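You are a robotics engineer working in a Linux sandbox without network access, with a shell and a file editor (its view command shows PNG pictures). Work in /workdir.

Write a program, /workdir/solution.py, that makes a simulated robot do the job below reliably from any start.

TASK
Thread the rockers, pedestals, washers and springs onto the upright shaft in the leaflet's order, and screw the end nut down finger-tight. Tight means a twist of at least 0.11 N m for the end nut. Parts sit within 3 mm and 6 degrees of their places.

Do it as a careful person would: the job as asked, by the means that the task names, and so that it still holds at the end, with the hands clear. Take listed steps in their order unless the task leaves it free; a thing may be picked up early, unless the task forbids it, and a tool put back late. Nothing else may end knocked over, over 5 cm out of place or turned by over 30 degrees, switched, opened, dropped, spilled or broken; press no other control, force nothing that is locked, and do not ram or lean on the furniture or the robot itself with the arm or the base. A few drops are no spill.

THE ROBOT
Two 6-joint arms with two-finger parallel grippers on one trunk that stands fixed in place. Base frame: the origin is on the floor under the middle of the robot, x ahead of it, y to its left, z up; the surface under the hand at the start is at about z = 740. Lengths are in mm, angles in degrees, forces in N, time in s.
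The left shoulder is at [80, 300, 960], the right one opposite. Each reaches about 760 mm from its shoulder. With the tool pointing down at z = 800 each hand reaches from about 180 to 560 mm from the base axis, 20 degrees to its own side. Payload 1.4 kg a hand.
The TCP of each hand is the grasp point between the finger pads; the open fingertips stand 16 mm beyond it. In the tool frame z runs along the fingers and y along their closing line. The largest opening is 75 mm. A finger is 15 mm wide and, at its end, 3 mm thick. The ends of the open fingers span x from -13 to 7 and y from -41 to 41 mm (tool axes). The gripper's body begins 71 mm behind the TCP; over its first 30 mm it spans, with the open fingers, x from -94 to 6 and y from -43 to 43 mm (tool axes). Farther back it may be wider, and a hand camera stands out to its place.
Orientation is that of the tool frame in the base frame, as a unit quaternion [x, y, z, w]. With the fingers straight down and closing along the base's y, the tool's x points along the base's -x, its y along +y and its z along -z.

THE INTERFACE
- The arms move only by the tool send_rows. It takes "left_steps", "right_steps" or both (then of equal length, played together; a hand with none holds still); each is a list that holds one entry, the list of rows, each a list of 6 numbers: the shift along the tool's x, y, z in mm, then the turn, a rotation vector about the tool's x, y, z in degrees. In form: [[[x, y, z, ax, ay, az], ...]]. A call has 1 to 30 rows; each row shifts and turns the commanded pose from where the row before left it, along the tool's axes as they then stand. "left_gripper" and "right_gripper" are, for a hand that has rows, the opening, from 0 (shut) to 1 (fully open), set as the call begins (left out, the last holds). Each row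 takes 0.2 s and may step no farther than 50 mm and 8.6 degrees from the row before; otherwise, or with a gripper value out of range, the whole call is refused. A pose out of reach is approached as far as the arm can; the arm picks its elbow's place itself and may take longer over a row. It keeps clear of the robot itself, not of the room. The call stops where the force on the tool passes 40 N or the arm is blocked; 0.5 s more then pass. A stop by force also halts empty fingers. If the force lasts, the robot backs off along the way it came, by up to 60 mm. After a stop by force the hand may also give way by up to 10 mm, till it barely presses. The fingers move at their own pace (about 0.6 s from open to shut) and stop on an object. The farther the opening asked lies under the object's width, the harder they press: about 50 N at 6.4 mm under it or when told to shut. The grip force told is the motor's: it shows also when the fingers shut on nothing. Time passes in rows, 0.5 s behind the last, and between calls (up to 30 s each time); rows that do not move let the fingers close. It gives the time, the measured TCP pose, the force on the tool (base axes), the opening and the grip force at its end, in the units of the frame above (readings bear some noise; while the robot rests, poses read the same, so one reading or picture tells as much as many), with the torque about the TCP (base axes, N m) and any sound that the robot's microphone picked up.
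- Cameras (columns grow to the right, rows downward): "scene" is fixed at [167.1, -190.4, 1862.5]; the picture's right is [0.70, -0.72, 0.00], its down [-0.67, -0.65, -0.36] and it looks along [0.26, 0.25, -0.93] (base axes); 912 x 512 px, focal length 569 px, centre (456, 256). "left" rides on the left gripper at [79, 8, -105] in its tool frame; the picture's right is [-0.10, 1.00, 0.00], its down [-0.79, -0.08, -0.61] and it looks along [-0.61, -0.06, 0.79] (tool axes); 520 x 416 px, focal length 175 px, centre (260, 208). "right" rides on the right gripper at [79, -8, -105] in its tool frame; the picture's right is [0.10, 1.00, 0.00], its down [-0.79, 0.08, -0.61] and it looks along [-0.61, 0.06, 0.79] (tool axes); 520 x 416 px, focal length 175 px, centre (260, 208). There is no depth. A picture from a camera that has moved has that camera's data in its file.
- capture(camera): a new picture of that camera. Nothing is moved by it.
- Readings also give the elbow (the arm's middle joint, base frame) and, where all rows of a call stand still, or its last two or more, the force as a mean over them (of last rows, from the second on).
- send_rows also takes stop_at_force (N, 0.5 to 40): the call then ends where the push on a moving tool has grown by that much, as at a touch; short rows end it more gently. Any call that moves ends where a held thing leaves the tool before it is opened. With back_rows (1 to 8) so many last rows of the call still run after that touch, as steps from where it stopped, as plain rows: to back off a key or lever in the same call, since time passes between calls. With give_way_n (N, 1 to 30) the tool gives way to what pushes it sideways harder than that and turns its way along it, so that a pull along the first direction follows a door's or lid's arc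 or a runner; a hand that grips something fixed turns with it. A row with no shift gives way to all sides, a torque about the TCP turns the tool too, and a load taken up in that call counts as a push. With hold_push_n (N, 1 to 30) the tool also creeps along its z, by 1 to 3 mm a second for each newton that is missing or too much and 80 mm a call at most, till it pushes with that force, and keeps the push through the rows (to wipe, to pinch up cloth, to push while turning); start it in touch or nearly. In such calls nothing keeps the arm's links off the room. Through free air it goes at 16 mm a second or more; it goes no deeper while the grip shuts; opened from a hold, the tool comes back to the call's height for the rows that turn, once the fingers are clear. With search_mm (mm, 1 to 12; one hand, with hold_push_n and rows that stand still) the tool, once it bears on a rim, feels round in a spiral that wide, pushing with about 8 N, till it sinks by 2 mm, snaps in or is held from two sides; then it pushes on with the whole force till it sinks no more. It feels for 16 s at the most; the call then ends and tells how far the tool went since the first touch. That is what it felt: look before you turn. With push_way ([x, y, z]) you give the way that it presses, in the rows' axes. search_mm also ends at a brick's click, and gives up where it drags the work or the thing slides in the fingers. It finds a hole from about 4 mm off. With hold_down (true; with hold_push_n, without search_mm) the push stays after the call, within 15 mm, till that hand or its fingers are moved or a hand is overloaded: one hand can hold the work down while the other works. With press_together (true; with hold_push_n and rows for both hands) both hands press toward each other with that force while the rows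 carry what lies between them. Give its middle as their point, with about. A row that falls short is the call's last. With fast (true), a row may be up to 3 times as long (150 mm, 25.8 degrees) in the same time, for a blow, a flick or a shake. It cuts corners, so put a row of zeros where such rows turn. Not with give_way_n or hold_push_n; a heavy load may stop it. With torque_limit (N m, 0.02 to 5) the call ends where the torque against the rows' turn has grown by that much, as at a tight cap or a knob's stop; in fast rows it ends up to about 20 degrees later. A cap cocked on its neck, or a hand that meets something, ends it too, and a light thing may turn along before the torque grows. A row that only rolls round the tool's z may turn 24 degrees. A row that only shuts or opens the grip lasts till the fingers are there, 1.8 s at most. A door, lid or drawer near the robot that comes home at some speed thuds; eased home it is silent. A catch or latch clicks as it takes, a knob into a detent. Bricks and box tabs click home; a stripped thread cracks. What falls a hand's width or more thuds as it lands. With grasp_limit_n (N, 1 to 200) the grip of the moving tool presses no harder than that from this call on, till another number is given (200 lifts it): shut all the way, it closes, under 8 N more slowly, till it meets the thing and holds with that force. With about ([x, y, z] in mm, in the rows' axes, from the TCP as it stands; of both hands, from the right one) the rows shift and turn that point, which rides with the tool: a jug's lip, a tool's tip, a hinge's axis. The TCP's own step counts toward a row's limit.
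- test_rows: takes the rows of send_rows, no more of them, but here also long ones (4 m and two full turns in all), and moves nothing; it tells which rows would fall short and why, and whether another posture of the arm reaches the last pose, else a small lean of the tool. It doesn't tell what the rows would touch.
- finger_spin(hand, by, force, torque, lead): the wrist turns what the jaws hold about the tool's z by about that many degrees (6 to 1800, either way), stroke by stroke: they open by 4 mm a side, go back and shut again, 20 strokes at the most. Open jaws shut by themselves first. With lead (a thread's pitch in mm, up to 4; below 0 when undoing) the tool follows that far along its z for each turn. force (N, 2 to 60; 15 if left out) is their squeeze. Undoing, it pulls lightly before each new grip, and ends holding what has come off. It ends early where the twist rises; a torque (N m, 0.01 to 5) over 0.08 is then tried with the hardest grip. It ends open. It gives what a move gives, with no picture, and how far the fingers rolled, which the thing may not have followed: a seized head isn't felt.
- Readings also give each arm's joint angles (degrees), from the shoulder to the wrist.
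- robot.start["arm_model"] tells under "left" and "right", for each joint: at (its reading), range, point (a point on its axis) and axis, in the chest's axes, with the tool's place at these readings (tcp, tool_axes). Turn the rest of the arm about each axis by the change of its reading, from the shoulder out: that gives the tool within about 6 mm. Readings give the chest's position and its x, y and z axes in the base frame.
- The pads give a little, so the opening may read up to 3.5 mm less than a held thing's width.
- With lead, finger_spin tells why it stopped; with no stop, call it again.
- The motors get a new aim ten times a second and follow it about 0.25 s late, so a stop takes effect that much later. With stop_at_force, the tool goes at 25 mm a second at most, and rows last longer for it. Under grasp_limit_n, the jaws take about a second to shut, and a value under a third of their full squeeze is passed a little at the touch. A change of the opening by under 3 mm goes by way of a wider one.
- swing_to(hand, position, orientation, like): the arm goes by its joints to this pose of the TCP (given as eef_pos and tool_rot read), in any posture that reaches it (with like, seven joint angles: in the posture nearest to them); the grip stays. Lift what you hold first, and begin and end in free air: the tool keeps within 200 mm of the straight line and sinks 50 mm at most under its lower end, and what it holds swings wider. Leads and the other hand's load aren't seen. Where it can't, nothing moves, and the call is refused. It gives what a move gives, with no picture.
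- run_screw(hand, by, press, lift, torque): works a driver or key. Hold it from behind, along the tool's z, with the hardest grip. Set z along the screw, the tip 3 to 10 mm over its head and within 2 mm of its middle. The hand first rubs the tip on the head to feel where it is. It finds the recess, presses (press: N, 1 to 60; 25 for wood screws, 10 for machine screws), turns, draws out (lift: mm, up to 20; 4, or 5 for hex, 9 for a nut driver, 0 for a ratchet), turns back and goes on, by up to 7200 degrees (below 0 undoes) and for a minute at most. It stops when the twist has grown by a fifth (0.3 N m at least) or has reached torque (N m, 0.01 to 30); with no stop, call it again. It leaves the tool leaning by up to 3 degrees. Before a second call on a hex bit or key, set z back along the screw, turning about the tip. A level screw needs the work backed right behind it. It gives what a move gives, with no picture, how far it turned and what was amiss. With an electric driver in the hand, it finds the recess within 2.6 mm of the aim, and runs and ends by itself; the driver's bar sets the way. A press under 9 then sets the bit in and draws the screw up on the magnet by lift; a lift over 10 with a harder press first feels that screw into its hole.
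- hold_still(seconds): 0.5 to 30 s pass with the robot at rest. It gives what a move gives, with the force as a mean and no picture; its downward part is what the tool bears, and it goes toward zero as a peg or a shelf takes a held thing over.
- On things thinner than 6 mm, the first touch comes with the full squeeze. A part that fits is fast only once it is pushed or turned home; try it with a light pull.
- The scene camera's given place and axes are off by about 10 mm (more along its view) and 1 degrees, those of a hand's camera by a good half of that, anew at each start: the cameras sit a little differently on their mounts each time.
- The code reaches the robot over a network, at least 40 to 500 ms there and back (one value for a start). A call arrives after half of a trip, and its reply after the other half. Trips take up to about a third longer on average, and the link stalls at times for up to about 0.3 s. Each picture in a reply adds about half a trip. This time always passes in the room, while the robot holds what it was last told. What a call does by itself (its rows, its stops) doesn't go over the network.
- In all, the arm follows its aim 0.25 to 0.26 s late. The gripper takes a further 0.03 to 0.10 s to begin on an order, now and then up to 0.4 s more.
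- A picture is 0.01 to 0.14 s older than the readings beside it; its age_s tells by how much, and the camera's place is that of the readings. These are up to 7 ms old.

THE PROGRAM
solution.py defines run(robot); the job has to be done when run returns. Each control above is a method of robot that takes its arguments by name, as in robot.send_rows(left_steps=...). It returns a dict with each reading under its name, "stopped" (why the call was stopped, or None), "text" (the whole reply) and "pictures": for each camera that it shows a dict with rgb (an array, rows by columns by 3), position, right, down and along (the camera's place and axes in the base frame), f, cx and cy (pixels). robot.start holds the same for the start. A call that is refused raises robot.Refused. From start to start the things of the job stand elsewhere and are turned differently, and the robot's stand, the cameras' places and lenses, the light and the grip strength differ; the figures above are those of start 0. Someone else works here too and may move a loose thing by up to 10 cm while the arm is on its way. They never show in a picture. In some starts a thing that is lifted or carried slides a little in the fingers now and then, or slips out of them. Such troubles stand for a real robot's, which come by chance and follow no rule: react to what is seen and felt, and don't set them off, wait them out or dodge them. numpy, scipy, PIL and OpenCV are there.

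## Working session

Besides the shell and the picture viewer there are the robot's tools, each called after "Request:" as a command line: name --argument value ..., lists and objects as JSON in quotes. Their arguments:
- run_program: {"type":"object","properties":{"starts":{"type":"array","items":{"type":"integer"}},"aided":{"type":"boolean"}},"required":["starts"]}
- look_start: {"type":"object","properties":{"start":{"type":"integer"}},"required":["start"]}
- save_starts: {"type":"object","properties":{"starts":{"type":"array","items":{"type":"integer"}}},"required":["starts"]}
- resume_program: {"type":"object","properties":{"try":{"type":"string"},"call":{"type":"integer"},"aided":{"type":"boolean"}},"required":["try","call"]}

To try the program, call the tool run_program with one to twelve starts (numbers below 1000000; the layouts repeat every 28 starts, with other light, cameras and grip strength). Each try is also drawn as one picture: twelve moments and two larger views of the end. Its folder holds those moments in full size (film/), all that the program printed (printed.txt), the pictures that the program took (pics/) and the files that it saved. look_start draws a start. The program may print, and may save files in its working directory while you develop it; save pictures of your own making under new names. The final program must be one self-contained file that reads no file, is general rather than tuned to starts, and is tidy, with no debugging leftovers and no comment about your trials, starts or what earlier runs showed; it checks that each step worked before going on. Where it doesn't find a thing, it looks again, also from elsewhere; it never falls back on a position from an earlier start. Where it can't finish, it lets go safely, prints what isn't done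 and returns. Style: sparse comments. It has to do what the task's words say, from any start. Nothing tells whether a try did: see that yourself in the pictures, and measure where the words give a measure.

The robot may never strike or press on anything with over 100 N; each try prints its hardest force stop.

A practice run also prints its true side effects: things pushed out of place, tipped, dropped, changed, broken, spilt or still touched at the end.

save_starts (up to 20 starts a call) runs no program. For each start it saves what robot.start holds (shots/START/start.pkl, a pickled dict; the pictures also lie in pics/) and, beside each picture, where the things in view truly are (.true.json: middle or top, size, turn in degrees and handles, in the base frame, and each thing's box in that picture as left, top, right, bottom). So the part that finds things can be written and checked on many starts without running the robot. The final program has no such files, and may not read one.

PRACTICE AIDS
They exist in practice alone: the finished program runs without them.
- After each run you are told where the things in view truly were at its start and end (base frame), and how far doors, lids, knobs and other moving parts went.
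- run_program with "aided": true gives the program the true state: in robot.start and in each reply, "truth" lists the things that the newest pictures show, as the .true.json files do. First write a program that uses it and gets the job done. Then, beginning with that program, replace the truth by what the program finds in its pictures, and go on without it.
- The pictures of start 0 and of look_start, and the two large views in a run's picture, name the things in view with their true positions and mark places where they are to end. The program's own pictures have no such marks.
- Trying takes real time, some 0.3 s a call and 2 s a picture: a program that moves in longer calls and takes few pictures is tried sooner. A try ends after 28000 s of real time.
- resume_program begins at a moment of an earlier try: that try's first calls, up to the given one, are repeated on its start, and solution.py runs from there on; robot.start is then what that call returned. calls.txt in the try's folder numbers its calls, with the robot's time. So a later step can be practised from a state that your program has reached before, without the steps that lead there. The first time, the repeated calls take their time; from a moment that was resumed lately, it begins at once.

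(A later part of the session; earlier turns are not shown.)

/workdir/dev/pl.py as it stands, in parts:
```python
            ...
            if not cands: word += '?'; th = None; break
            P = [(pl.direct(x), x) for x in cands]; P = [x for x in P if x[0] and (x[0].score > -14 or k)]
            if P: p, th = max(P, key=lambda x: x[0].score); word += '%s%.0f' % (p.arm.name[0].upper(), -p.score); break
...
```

```bash
cd /workdir && export OMP_NUM_THREADS=1 && sed -i 's/(x\[0\].score > -14 or k)/(x[0].score > -18 or k)/' dev/pl.py && (python3 dev/sv.py n 013_start0 014_start14 014_start18 014_start3 014_start5 014_start7 014_start9 015_start11 2>&1 | grep -v '^     [lr]' | cut -c1-260 > /tmp/sv.txt & timeout 560 python3 dev/pl.py "range(0,28,2)" > /tmp/pl.txt 2>&1; wait); cat /tmp/sv.txt /tmp/pl.txt
```

```text
013_start0 shift [-0.8 -1.1] ang -0.1 res rms 0.9 max 1.7 scale 0.23% rest 0.7 yaw max 118.8 fixyaw 0.0 views 12 extra [] ['oil pedestal'] [('miss', 'oil-feed pedestal', [741.0, -174.0, 740.0])] t24
    shade [-0.62, -0.48, -0.42, 0.33, 0.36, 0.41] nip [-443, -909] ev [0.65, 0.65, 0.68] minsee 2 fix 11 off [5.0, 2.6] slack [0.32, 0.66, 1.11, 0.28, 0.19, 0.2]
014_start14 shift [0.4 0.2] ang 0.3 res rms 0.9 max 1.7 scale 0.15% rest 0.8 yaw max 1.6 fixyaw 0.2 views 12 extra [] [] [] t24
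    shade [-0.55, -0.47, -0.37, 0.38, 0.38, 0.42] nip [-962, 200, -788] ev [0.64, 0.67, 0.67] minsee 3 fix 11 off [1.8, 2.4] slack [0.35, 0.6, 0.7, 0.41, 0.28, 0.15]
014_start18 shift [-3.1 -0.5] ang -0.1 res rms 7.0 max 25.7 scale 1.03% rest 6.6 yaw max 129.2 fixyaw -0.0 views 13 extra [] ['oil pedestal'] [('kind', 'oil-feed pedestal', 'plain pedestal'), ('miss', 'plain pedestal', [275.0, -13.0, 740.0])] t23
    shade [-0.54, -0.52, -0.47, 0.29, 0.32, 0.41] nip [-1178, -133] ev [0.44, 0.67, 0.67] minsee 2 fix 10 off [3.8, 4.2] slack [2.3, 1.39, 1.97, 0.67, 0.9, 0.29]
Traceback (most recent call last):
  File "/workdir/dev/sv.py", line 42, in <module>
    for run in sys.argv[2:]: check(run, sys.argv[1] == 'd')
                             ~~~~~^^^^^^^^^^^^^^^^^^^^^^^^^
  File "/workdir/dev/sv.py", line 30, in check
    print(run, 'shift', B.mean(0) - A.mean(0), 'ang %.1f' % ang, 'res rms %.1f max %.1f' % (np.sqrt((res ** 2).sum(1).mean()), norm(res).max()), 'scale %.2f%% rest %.1f' % (100 * sc, np.sqrt(((res - sc * b) ** 2).sum(1).mean())), 'yaw max %.1f' % np.nanmax(np.
                                                                                                                                                                                                                                                                    
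AttributeError: 'NoneType' object has no attribute 'R'
0 l9>L10 r3>R-0 R10 R9 R6 R9 l9>L10 d-21>d-24>L12 l9>L10 R8 R-0 R8 l2>L0 l7>L-0 R5 R8 t15
2 L13 r1>L-0 L10 L9 R7 R9 l10>R11 R5 R11 L8 R2 L8 l1>L1 r6>L-0 L2 R8 t10
4 L13 r0>L-0 r10>R11 R9 R7 R9 L15 l0>R-0 l10>L11 R8 R-0 R8 L2 d-22>L2 l3>L2 R8 t13
6 L11 L-0 L12 R9 R6 R9 l10>L11 l2>L-0 L11 L8 L-0 L8 l13>L4 d-22>L8 l2>L2 L8 t10
8 L10 r0>R-0 L12 R9 R6 R9 R10 d-24>d-24>r2>L-0 L12 R8 R1 R8 l1>R0 r3>L-0 L1 R8 t10
10 L11 R-0 r9>R10 L9 L7 R9 L12 d-24>r2>L-0 l10>R10 L8 L-0 R8 L4 r3>R-0 r5>L0 R8 t13
12 L12 R1 L12 R9 L7 R9 L13 d-24>r2>L-0 L13 R8 L-0 R8 L18 r2>R-0 L5 R8 t7
14 L10 L2 l9>L10 R9 R6 R9 L10 d-24>R-0 l10>L10 R8 R0 R8 L0 r0>L-0 d-21>l3>R1 R8 t15
16 l10>L11 r3>L-0 L11 R9 L7 R9 r10>L11 L-0 l10>L11 R8 L-0 R8 d-11>R3 r5>L-0 l5>L2 R8 t17
18 L13 r3>L-0 L11 L9 R7 R9 l9>L11 r29>L-0 l10>L11 L8 L2 L8 r2>L2 r3>L-0 l2>L2 L8 t17
20 l10>L11 R1 L11 L9 L7 R9 l10>L11 L6 R12 R8 R-0 R8 r9>L2 R15 l2>L2 R8 t11
22 L16 R3 l9>L10 R9 R6 R9 r9>L10 L10 l9>L10 R8 R-0 R8 l1>L0 l0>L-0 l1>L0 R8 t18
24 L13 R8 L13 R9 L6 R9 R12 R1 l9>R11 R8 R-0 R8 d-21>R11 r5>R-0 l2>R2 R8 t11
26 L14 r12>L2 L11 L9 L6 L9 l9>L10 r0>R-0 R10 L8 R-0 R8 d-24>l1>L0 r6>R-0 r1>L0 R8 t11
```

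```bash
cd /workdir && ls && wc -l src/*.py
```

```text
__pycache__
build.sh
dev
pics
runs
shots
solution.py
src
start0
  158 src/a_geometry.py
  140 src/b_shapes.py
  253 src/c_view.py
  173 src/d_arm.py
  164 src/e_bench.py
  274 src/f_survey.py
  200 src/g_plan.py
  348 src/h_job.py
    4 src/z_run.py
 1714 total
```

```bash
cd /workdir && cat src/a_geometry.py src/b_shapes.py src/c_view.py
```

```text
"""Stacks the rocker shaft and screws its end nut down. Lengths in mm, angles in degrees."""
from copy import copy
from dataclasses import dataclass, field, replace
from itertools import product

import cv2
import numpy as np
from scipy.sparse.csgraph import dijkstra
from scipy.spatial import ConvexHull
from scipy.spatial.transform import Rotation

TABLE = 740.0
UP = np.array([0.0, 0.0, 1.0])


class Trouble(Exception):
    """A step did not work; the caller may look again and retry."""


# ---------------------------------------------------------------- geometry

def norm(v):
    return np.linalg.norm(v, axis=-1)


def unit(v):
    return v / np.maximum(norm(v), 1e-9)[..., None]


def wrap(angle, period=360.0):
    return (angle + period / 2) % period - period / 2


def rotation(vector):
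    return Rotation.from_rotvec(vector, degrees=True).as_matrix()


def turn_of(R):
    return Rotation.from_matrix(R).as_rotvec(degrees=True)


def about(axis, angle):
    """Rotation matrices about one axis, for any array of angles."""
    a = np.radians(angle)[..., None, None]
    K = np.cross(np.eye(3), axis)
    return np.eye(3) + np.sin(a) * K + (1 - np.cos(a)) * (K @ K)


def angle_about(axis, a, b):
    return np.degrees(np.arctan2(np.cross(a, b) @ axis, (a * b).sum(-1) - (a @ axis) * (b @ axis)))


def apply(R, v):
    return (R @ np.asarray(v, float)[..., None])[..., 0]


def yawed(angle):
    return about(UP, angle)


def yaw_of(R):
    return np.degrees(np.arctan2(R[..., 1, 0], R[..., 0, 0]))


def forward(heading):
    return yawed(heading)[..., 0]


def tool(heading, tilt):
    """Fingers leaning forward from straight down by tilt, with their closing line level."""
    return yawed(heading) @ about([0, -1, 0], tilt) @ np.diag([-1.0, 1.0, -1.0])


def heading_of(R):
    return np.degrees(np.arctan2(-R[..., 0, 1], R[..., 1, 1]))


def tilt_of(R):
    return np.degrees(np.arctan2(-R[..., 2, 0], -R[..., 2, 2]))


def grid(*axes):
    return [a.ravel().astype(float) for a in np.meshgrid(*axes, indexing="ij")]


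def circle(radius, n=32):
    return radius * forward(np.arange(n) * 360 / n)[:, :2]


def box(x0, x1, y0, y1):
    return np.array([[x0, y0], [x1, y0], [x1, y1], [x0, y1]], float)


def level(outline, z):
    return np.c_[outline, np.full(len(outline), float(z))]


def prism(outline, z0, z1):
    return np.vstack([level(outline, z0), level(outline, z1)])


def rod(x, z, radius, y0, y1, n=12):
    return prism(circle(radius, n) + [x, z], y0, y1)[:, [0, 2, 1]]


class Chain:
    """Forward and inverse kinematics of one arm, for arrays of poses."""
    JOINTS = [0, 1, 3, 4, 5, 6]

    def __init__(self, model, chest):
        self.at, self.range, point, axis = (
            np.array(model[key], float)[self.JOINTS] for key in ("at", "range", "point", "axis"))
        self.point, self.axis = point + chest, unit(axis)
        self.tcp = np.array(model["tcp"]) + chest
        self.R = Rotation.from_matrix(np.array(model["tool_axes"]).T).as_matrix()
        self.wrist = self.point[5] + self.axis[5] * ((self.point[4] - self.point[5]) @ self.axis[5])

    def frames(self, q):
        """TCP, tool axes, and each joint's point and axis."""
        R, t = np.broadcast_to(np.eye(3), q.shape[:-1] + (3, 3)), np.zeros(3)
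        points, axes = [], []
        for i in range(6):
            points.append(R @ self.point[i] + t)
            axes.append(R @ self.axis[i])
            R = R @ about(self.axis[i], q[..., i] - self.at[i])
            t = points[-1] - R @ self.point[i]
        return R @ self.tcp + t, R @ self.R, np.stack(points, -2), np.stack(axes, -2)

    def pose(self, q):
        return self.frames(q)[:2]

    def solve(self, p, R):
        """Joint angles, elbow up; a pose out of reach gives a straight elbow."""
        P, A, n = self.point, self.axis, self.axis[1]
        R = R @ self.R.T
        wrist = p + R @ (self.wrist - self.tcp) - P[0]
        d1 = angle_about(A[0], self.wrist - P[0], wrist)
        back = about(A[0], -d1)
        R, wrist = back @ R, apply(back, wrist) + P[0]
        along = R @ A[5]
        d5 = (np.degrees(np.arcsin(np.clip(along @ n, -1, 1)) - np.arcsin(A[5] @ n))
              * np.sign(np.cross(A[4], A[5]) @ n))
        bent = about(A[4], d5)
        pitch = angle_about(n, bent @ A[5], along)
        pitched = about(n, pitch)
        d6 = angle_about(A[5], A[4], apply(np.swapaxes(pitched @ bent, -1, -2), R @ A[4]))
        goal = wrist - pitched @ (self.wrist - P[3]) - P[1]
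        upper, fore = P[2] - P[1], P[3] - P[2]
        cosine = (norm(goal) ** 2 - upper @ upper - fore @ fore) / (2 * norm(upper) * norm(fore))
        d3 = np.degrees(np.arccos(np.clip(cosine, -1, 1))) - angle_about(n, upper, fore)
        d2 = angle_about(n, upper + about(n, d3) @ fore, goal)
        return self.at + np.stack(np.broadcast_arrays(d1, d2, d3, wrap(pitch - d2 - d3), d5, d6), -1)

    def margin(self, q):
        """Degrees to the nearest joint limit or to a nearly straight elbow."""
        low = self.range[:, 0] + [0, 0, 22, 0, 4, 0]
        high = self.range[:, 1] - [0, 0, 10, 0, 4, 0]
        return np.minimum(q - low, high - q).min(-1)


# ---------------------------------------------------------------- shapes

ANY, STEEL, GREEN, WARM, COPPER, BRASS = range(1, 7)


class Shape:
    """Convex pieces, each of one material, with flat marks on them and creases to follow."""

    def __init__(self, pieces, marks=(), creases=(), period=360, faint=()):
        self.materials = [material for material, _ in pieces]
        self.pieces = [np.asarray(points, float) for _, points in pieces]
        self.marks, self.period, self.faint = marks, period, faint
        self.points = np.vstack(self.pieces)
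        self.middle = (self.points.min(0) + self.points.max(0)) / 2
        self.radius = norm(self.points - self.middle).max()
        self.height = self.points[:, 2].max()
        planes = [np.unique(ConvexHull(p).equations.round(5), axis=0) for p in self.pieces]
        self.planes = np.vstack(planes)
        self.first = np.cumsum([0] + [len(p) for p in planes[:-1]])
        self.starts = np.vstack([np.zeros((0, 3)), *creases])
        self.ends = np.vstack([np.zeros((0, 3))] + [np.roll(c, -1, 0) for c in creases])

    def hides(self, eye, points, grow=0.0):
        """Which points lie behind or inside the shape, all in its own frame."""
        rays = points - eye
        normal, offset = self.planes[:, :3], self.planes[:, 3] - grow
        slope = rays @ normal.T
        slope[np.abs(slope) < 1e-9] = 1e-9
        along = -(normal @ eye + offset) / slope
        enter = np.maximum.reduceat(np.where(slope < 0, along, -np.inf), self.first, 1)
        leave = np.minimum.reduceat(np.where(slope > 0, along, np.inf), self.first, 1)
        return ((enter < leave) & (enter < 1 - 0.4 / norm(rays)[:, None]) & (leave > 0)).any(1)

    def distance(self, points):
        return np.maximum.reduceat(points @ self.planes[:, :3].T + self.planes[:, 3], self.first, 1).min(1)

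    def edges(self, view, R, t, gap=2.0):
        """Points on the visible outlines and creases, with their normals in the picture."""
        starts, ends = [self.starts], [self.ends]
        for k, piece in enumerate(self.pieces):
            pixels, depth = view.project(piece @ R.T + t)
            if k not in self.faint and depth.min() > 15:
                hull = cv2.convexHull(pixels.astype(np.float32), returnPoints=False).ravel()
                starts.append(piece[hull])
                ends.append(piece[np.roll(hull, -1)])
        a, b = np.vstack(starts), np.vstack(ends)
        (ua, za), (ub, zb) = view.project(a @ R.T + t), view.project(b @ R.T + t)
        size = np.where(np.minimum(za, zb) > 15, np.minimum(norm(ub - ua), 600), 0)
        steps = np.arange(gap / 2, size.sum(), gap)
        i = np.minimum(np.searchsorted(np.cumsum(size), steps), len(size) - 1)
        points = b[i] - ((np.cumsum(size)[i] - steps) / size[i])[:, None] * (b - a)[i]
        normals = unit((ub - ua)[i])[:, ::-1] * [1, -1]
        seen = ~self.hides(R.T @ (view.eye - t), points, -0.15)
        return points[seen], normals[seen]

    def paint(self, view, R, t, corner, size):
        """The materials as the view would show them, in a window of the picture."""
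        image = np.zeros((size[1], size[0]), np.uint8)
        eye = R.T @ (view.eye - t)
        layers = [(norm(p.mean(0) - eye), m, p) for m, p in zip(self.materials, self.pieces)]
        layers.sort(key=lambda layer: (layer[1] == ANY, -layer[0]))
        layers += [(0, m, p) for m, p, side in self.marks if side * (eye[2] - p[0, 2]) > 0]
        for _, material, points in layers:
            pixels, depth = view.project(points @ R.T + t)
            if depth.min() > 5:
                pixels = np.clip(pixels - corner - 0.5, -2000, 2000)
                pixels += 0.4 * unit(pixels.mean(0) - pixels)
                hull = cv2.convexHull((pixels * 16).astype(np.int32))
                cv2.fillConvexPoly(image, hull, material, shift=4)
        return image


def faces(outline, height):
    return [level(outline, 0), level(outline, height)]


def bore(material, radius, height):
    return [(material, face, side) for face, side in zip(faces(circle(radius), height), (-1, 1))]


def make_rocker():
    pieces = [prism(circle(15), 0, 18),
              prism([[12, 8], [43, 3], [47, -1], [38, -4], [12, -8.5]], 3, 15),
              prism([[37.5, -4], [47, -1], [46.5, -7.5], [42, -9.3], [38.5, -8.3]], 3, 15),
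              prism([[-12, 7.5], [-25, 6], [-25, -6], [-12, -7.5]], 3.5, 14.5),
              rod(-28, 9, 6, -6, 7), rod(-28, 9, 6.6, 7, 12, 6), rod(-28, 9, 3.6, -14.5, 19)]
    return Shape([(STEEL, p) for p in pieces], bore(ANY, 12.5, 18) + bore(WARM, 9.5, 18),
                 faces(circle(15), 18) + faces(circle(11), 18))


def make_pedestal(nipple):
    arch = circle(16)[:17]
    pieces = [(STEEL, prism(np.vstack([arch, [[-16, -20], [16, -20]]]), 0, 22)),
              (STEEL, prism(box(-27, 27, -31, -20), 0, 22))]
    if nipple:
        pieces += [(BRASS, rod(0, 11, 7.8, 16, 25, 6)), (BRASS, rod(0, 11, 4.3, 25, 36))]
    foot = [[-16, -20], [-27, -20], [-27, -31], [27, -31], [27, -20], [16, -20]]
    return Shape(pieces, bore(ANY, 10.8, 22), faces(np.vstack([arch, foot]), 22) + faces(circle(10.8), 22))


def make_fixture():
    corner = [[47, 57], [-47, 57], [-47, -57], [47, -57]]
    plate = np.vstack([circle(8, 16)[np.arange(4 * k, 4 * k + 5) % 16] + corner[k] for k in range(4)])
    shaft = np.vstack([prism(circle(9.5), 36, 270), level(circle(7.5), 272)])
    pieces = [(STEEL, prism(plate, 0, 10)), (STEEL, prism(circle(23), 10, 22)), (STEEL, prism(circle(19), 22, 33)),
              (STEEL, prism(circle(15.5), 33, 36)), (ANY, shaft), (ANY, prism(circle(5.9), 272, 288))]
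    return Shape(pieces, creases=[level(plate, 10)], period=180, faint=(2, 3))


def make_rack():
    board = box(-22, 22, -126, 126)
    pegs = [prism(circle(12.25) + peg[:2], 6.5, 16) for peg in PEGS]
    return Shape([(WARM, p) for p in [prism(board, 0, 6.5)] + pegs], creases=[level(board, 6.5)],
                 period=180, faint=range(1, 6))


def make_hand(width):
    """The fingers and the body behind them, in the tool's frame."""
    finger = np.array([[5, 0, 14], [-5, 0, 14], [8, 0, 7], [-10, 0, 7], [5, 3, 14], [-5, 3, 14], [8, 5, 6],
                       [-59, 0, -65], [13, 0, -65], [13, 29, -65], [-59, 29, -65]]) + [0, width / 2, 0]
    body = prism(box(-94, 12, -50, 50), -130, -64)
    return Shape([(STEEL, finger), (STEEL, finger * [1, -1, 1]), (STEEL, body)], faint=(2,))


PEGS = np.array([[0, 52 * k, 16] for k in range(-2, 3)], float)
HEX = circle(11, 6)
SHAPES = {
    "rocker": make_rocker(),
    "pedestal": make_pedestal(False),
    "oil pedestal": make_pedestal(True),
    "spring": Shape([(GREEN, prism(circle(13), 0, 24))], bore(ANY, 9, 24), period=0),
    "washer": Shape([(COPPER, prism(circle(16), 0, 2))], bore(ANY, 10.5, 2), faces(circle(10), 2), period=0),
    "nut": Shape([(BRASS, prism(circle(13), 0, 2)), (BRASS, prism(HEX, 2, 15))], bore(ANY, 5.5, 15),
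                 [level(HEX, 15)] + faces(circle(5.6), 15), period=60),
    "fixture": make_fixture(),
    "rack": make_rack(),
}
COLLAR, SHOULDER, TIP = TABLE + 36, TABLE + 272, TABLE + 288


# ---------------------------------------------------------------- pictures

def ramp(value, low, high):
    return np.clip((value - low) / (high - low), 0, 1)


def blur(image, sigma):
    return cv2.GaussianBlur(image, (0, 0), sigma)


@dataclass(eq=False)
class Sighting:
    """A shape's pose in one view, with the picture's edges that bear it out."""
    view: "View"
    name: str
    R: np.ndarray
    t: np.ndarray
    points: np.ndarray = None
    normals: np.ndarray = None
    pixels: np.ndarray = None
    weights: np.ndarray = None
    support: float = 0.0

    @property
    def shape(self):
        return SHAPES[self.name]


class View:
    """One picture of a hand's camera; its arm sets the pose."""

    def __init__(self, picture, arm, joints):
        self.arm, self.joints, self.slack = arm, joints, np.zeros(6)
        self.eye = self.R = self.tool = self.motion = self.table = self.rates = None
        self.f, self.centre = picture["f"], np.array([picture["cx"], picture["cy"]])
        self.rgb = np.asarray(picture["rgb"], np.uint8)
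        self.size = np.array(self.rgb.shape[1::-1])
        self.blind = np.zeros(self.rgb.shape[:2], bool)
        red, green, blue = cv2.split(blur(self.rgb.astype(np.float32), 0.6))
        self.contrast = np.dstack([(red + green + blue) / 3, 2 * blur(red - blue, 0.6),
                                   3 * blur(green - (red + blue) / 2, 0.6)])

    def project(self, points):
        d = (points - self.eye) @ self.R
        return self.centre + self.f * d[..., :2] / np.maximum(d[..., 2:], 1e-3), d[..., 2]

    def on_plane(self, pixels, z):
        rays = np.concatenate([(pixels - self.centre) / self.f, np.ones_like(pixels[..., :1])], -1) @ self.R.T
        return self.eye + rays * ((z - self.eye[2]) / np.minimum(rays[..., 2], -1e-3))[..., None]

    def sample(self, image, pixels):
        at = np.clip(pixels - 0.5, -5, 2000).astype(np.float32)
        return cv2.remap(image, at[..., 0], at[..., 1], cv2.INTER_LINEAR, borderMode=cv2.BORDER_REPLICATE)

    def shows(self, points):
        pixels, depth = self.project(points)
        inside = ((pixels > 3) & (pixels < self.size - 3)).all(-1) & (depth > 20)
        index = np.where(inside[..., None], pixels, 0).astype(int)
        return inside & ~self.blind[index[..., 1], index[..., 0]]

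    def mask(self, shape, R, t, margin):
        cover = shape.paint(self, R, t, np.zeros(2), self.size)
        return cv2.dilate(cover, np.ones((2 * margin + 1,) * 2, np.uint8)) > 0

    def read_colours(self):
        """Rates each pixel for each material, by its colour against the table's."""
        red, green, blue = cv2.split(np.log(blur(self.rgb.astype(np.float32), 0.7) + 8))
        tint = np.dstack([red - blue, green - (red + blue) / 2])
        spots = self.on_plane(np.dstack(np.meshgrid(*map(np.arange, self.size))) + 0.5, TABLE)
        near = (np.abs(spots[..., :2] - [500, 0]) < [260, 520]).all(-1) & ~self.blind
        candidates = tint[near if near.sum() > 500 else ~self.blind]
        warmer = candidates[candidates[:, 0] > np.percentile(candidates[:, 0], 85) - 0.17]
        tint -= np.median(warmer, 0)
        plain = ((np.abs(tint) < [0.13, 0.05]).all(-1) & ~self.blind).astype(np.float32)
        small = cv2.resize(np.dstack([tint[..., 0] * plain, plain]), None, fx=0.25, fy=0.25,
                           interpolation=cv2.INTER_AREA)
        drift = cv2.resize(blur(small, 5), tuple(self.size))
        a, b = tint[..., 0] - drift[..., 0] / (drift[..., 1] + 0.05), tint[..., 1]
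        yellow = ramp(b / np.maximum(a, 0.05), 0.25, 0.32)
        rates = {STEEL: ramp(-a, 0.07, 0.17) * ramp(b, 0.15, 0.08),
                 GREEN: ramp(b - 0.5 * np.maximum(a, 0), 0.03, 0.13),
                 WARM: ramp(a, 0.06, 0.16),
                 COPPER: ramp(a, 0.25, 0.4) * (1 - yellow),
                 BRASS: ramp(a, 0.1, 0.25) * yellow}
        self.table = (1 - np.max(list(rates.values()), 0)) * ~self.blind
        self.rates = {material: (2 * rate - 1) * ~self.blind for material, rate in rates.items()}

    def window(self, shape, R, t, pad):
        pixels, depth = self.project(shape.points @ R.T + t)
        low = np.clip(pixels.min(0) - pad, 0, self.size).astype(int)
        high = np.clip(pixels.max(0) + pad + 1, 0, self.size).astype(int)
        if depth.min() < 10 or (high - low).min() <= 2 * pad:
            return None
        return low, high - low, np.s_[low[1]:high[1], low[0]:high[0]]

    def judge(self, shape, R, t):
        """Agreement of colours: as a sum, as a mean, the table's share around, and the share in sight."""
        window = self.window(shape, R, t, 5)
        if window is None:
            return 0.0, -1.0, 0.0, 0.0
        corner, size, cut = window
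        image, seen = shape.paint(self, R, t, corner, size), ~self.blind[cut]
        total = sum(self.rates[m][cut][image == m].sum() for m in self.rates)
        near, far = (cv2.dilate(image, np.ones((n, n), np.uint8)) > 0 for n in (5, 9))
        around = self.table[cut][far & ~near].sum() / max((far & ~near & seen).sum(), 1)
        body = np.vstack([p for m, p in zip(shape.materials, shape.pieces) if m != ANY])
        return total, total / max(((image > ANY) & seen).sum(), 1), around, self.shows(body @ R.T + t).mean()

    def slide(self, shape, R, t, reach):
        """Best agreement of colours as the shape slides over the picture, and the shift in pixels."""
        window = self.window(shape, R, t, 1)
        if window is None:
            return -np.inf, np.zeros(2)
        corner, size, _ = window
        image = shape.paint(self, R, t, corner, size)
        low, high = np.maximum(corner - reach, 0), np.minimum(corner + size + reach, self.size)
        score = sum(cv2.matchTemplate(self.rates[m][low[1]:high[1], low[0]:high[0]],
                                      (image == m).astype(np.float32), cv2.TM_CCORR)
                    for m in self.rates if m in shape.materials or any(m == mark[0] for mark in shape.marks))
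        _, best, _, at = cv2.minMaxLoc(score)
        return best, low + at - corner

    def brightness(self, points):
        return np.log(np.median(self.sample(self.contrast, self.project(points)[0][None])[0, :, 0]) + 8)

    def gradient(self, points, normals):
        """How far a point's image moves along its normal as the point moves."""
        pixels, depth = self.project(points)
        return (np.c_[self.f * normals, -((pixels - self.centre) * normals).sum(1)] / depth[:, None]) @ self.R.T

    def slopes(self, pixels, normals, reach):
        """Steps of half a pixel along each normal, and the relative contrast at them."""
        span = np.ceil(reach + 2)
        steps = np.arange(-span, span + 0.01, 0.5)
        profile = self.sample(self.contrast, pixels[:, None] + steps[:, None] * normals[:, None])
        return steps[2:-2], norm(profile[:, 3:-1] - profile[:, 1:-3]) / (profile[..., :1].mean(1) + 14)

    def match(self, pixels, normals, reach):
        """Distance to the likeliest edge along each normal, and how distinct that edge is."""
        steps, slope = self.slopes(pixels, normals, reach)
        before, peak, after = slope[:, :-2], slope[:, 1:-1], slope[:, 2:]
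        at = steps[1:-1] + np.clip(0.25 * (after - before) / np.maximum(2 * peak - before - after, 1e-6), -0.3, 0.3)
        distinct = np.where((peak >= before) & (peak > after), peak ** 2 / (peak ** 2 + 0.06 ** 2), 0)
        best = np.arange(len(pixels)), (distinct * np.sqrt(peak) * np.exp(-1.5 * (at / reach) ** 2)).argmax(1)
        return at[best], distinct[best]

    def vote(self, pixels, normals, J):
        """The move, within twice the leeway, that lays the most points on edges."""
        _, sizes, ways = np.linalg.svd(J / np.sqrt(len(J)), full_matrices=False)
        counts = np.minimum(np.ceil(3.5 * sizes[:3]), [12, 12, 5]).astype(int)
        moves = np.column_stack(grid(*(np.linspace(-2, 2, 2 * n + 1) for n in counts))) @ ways[:3]
        offsets = np.clip(moves @ J.T, -20, 20)
        steps, slope = self.slopes(pixels, normals, np.abs(offsets).max())
        peak = slope / np.maximum(cv2.dilate(slope, np.ones((1, 5), np.uint8)), 1e-6)
        strength = peak ** 3 * slope ** 2 / (slope ** 2 + 0.08 ** 2)
        votes = strength[np.arange(len(J)), np.round(2 * (offsets - steps[0])).astype(int)].mean(1)
        return moves[(votes - 0.01 * norm(moves) ** 2).argmax()]

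    def track(self, name, R, t, spread, screens=(), axes=np.eye(3), reaches=(2.5, 2.0, 1.5)):
        """Moves a shape onto the picture's edges. spread: leeway in mm and degrees along the given axes."""
        shape, seen = SHAPES[name], Sighting(self, name, R, t)
        basis = np.kron(np.eye(2), axes) * spread
        move = np.zeros(6)
        for reach in (None, *reaches):
            points, normals = shape.edges(self, seen.R, seen.t, 2.0 if reach else 3.0)
            placed = points @ seen.R.T + seen.t
            free = self.shows(placed)
            for screen, Rs, ts in screens:
                free &= ~screen.hides(Rs.T @ (self.eye - ts), (placed - ts) @ Rs, 1.0)
            if free.sum() < 8:
                return Sighting(self, name, R, t)
            points, normals, placed = points[free], normals[free], placed[free]
            pixels = self.project(placed)[0]
            J = self.gradient(placed, normals)
            J = np.c_[J, np.radians(np.cross(placed - seen.t, J))] @ basis
            if reach is None:
                move += self.vote(pixels, normals, J)
            else:
                offset, distinct = self.match(pixels, normals, reach)
                # Rounded edges look a little smaller than they are.
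                offset += 0.17 * np.sign(((pixels - self.project(seen.t + seen.R @ shape.middle)[0]) * normals).sum(1))
                step, trust = np.zeros(6), 4 * min(1, 30 / len(points))
                for _ in range(4):
                    weights = trust * distinct / (1 + ((offset - J @ step) / (0.35 * reach)) ** 2)
                    step = np.linalg.solve((J.T * weights) @ J + np.eye(6), (J.T * weights) @ offset - move)
                move += step
                seen.points, seen.normals, seen.weights = points, normals, weights
                seen.pixels = pixels + offset[:, None] * normals
                seen.support = (distinct * (np.abs(offset - J @ step) < 1)).mean()
            seen.R, seen.t = rotation((basis @ move)[3:]) @ R, t + (basis @ move)[:3]
        return seen

    def seeds(self, materials, scale):
        """Places on the table where a patch of these materials of about this size stands out."""
        cell = max(3, scale / 4)
        x, y = np.meshgrid(np.arange(180, 860, cell), np.arange(-680, 680, cell))
        spots = np.dstack([x, y, np.full(x.shape, TABLE + 10)])
        sharp = self.shows(spots) & (norm(spots - self.eye) < min(2.6 * (self.eye[2] - TABLE), 300 + 22 * scale))
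        rate = np.max([self.rates[m] for m in materials], 0)
        patch = np.maximum(self.sample(rate, self.project(spots)[0]), 0) * sharp
        peak = blur(patch, scale / cell) - blur(patch, 2.2 * scale / cell)
        found = (peak == cv2.dilate(peak, np.ones((7, 7), np.uint8))) & (peak > 0.13)
        table = blur(self.sample(self.table, self.project(spots)[0]) * sharp, 3 * scale / cell)
        return spots[found & (table > 0.15)]

    def place(self, name, rest, spot, reach):
        """The best match of a shape, resting one way, near a spot on the table."""
        shape = SHAPES[name]
        period = shape.period if rest[2, 2] ** 2 > 0.9 else 360
        z = TABLE - (shape.points @ rest[2]).min()
        shift = int(reach * self.f / self.project(spot)[1]) + 2

        def attempt(yaw):
            R = yawed(yaw) @ rest
            t = np.r_[(spot - R @ shape.middle)[:2], z]
            score, moved = self.slide(shape, R, t, shift)
            return score, yaw, R, self.on_plane(self.project(t + 8 * UP)[0] + moved, z + 8) - 8 * UP

        step = min(20, 1000 / shape.radius)
        best = max((attempt(yaw) for yaw in np.arange(0, max(period, 1), step)), key=lambda a: a[0])
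        for part in (2, 4) if period else ():
            best = max([best] + [attempt(best[1] + way * step / part) for way in (-1, 1)], key=lambda a: a[0])
        return best[0], best[2], best[3]

    def detect(self, wanted):
        """Everything in the picture that matches one of the wanted (shape, way of resting) pairs."""
        found, taken, seeds = [], np.zeros_like(self.blind), {}
        for name, rest in wanted:
            if SEEDS[name] not in seeds:
                seeds[SEEDS[name]] = self.seeds(*SEEDS[name])
            for spot in seeds[SEEDS[name]]:
                score, R, t = self.place(name, rest, spot, 0.55 * min(SHAPES[name].radius, 130))
                if score > 8:
                    _, mean, around, share = self.judge(SHAPES[name], R, t)
                    if mean > 0.35 and around > 0.55 and share > 0.65:
                        found.append((score, name, R, t))
        sightings = []
        for _, name, R, t in sorted(found, key=lambda f: -f[0]):
            cover = self.mask(SHAPES[name], R, t, 0)
            if taken[cover].mean() < 0.35:
                leeway = 3 + SHAPES[name].radius / 20
                seen = self.track(name, R, t, [leeway, leeway, 1, 1, 1, 8])
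                if seen.support > 0.3:
                    taken |= cover
                    sightings.append(seen)
        return sightings


SEEDS = {"fixture": ((STEEL,), 36), "rack": ((WARM,), 22), "rocker": ((STEEL, COPPER), 12),
         "pedestal": ((STEEL, COPPER), 12), "oil pedestal": ((STEEL, COPPER), 12),
         "spring": ((GREEN,), 9), "washer": ((COPPER,), 11), "nut": ((BRASS,), 8)}
```

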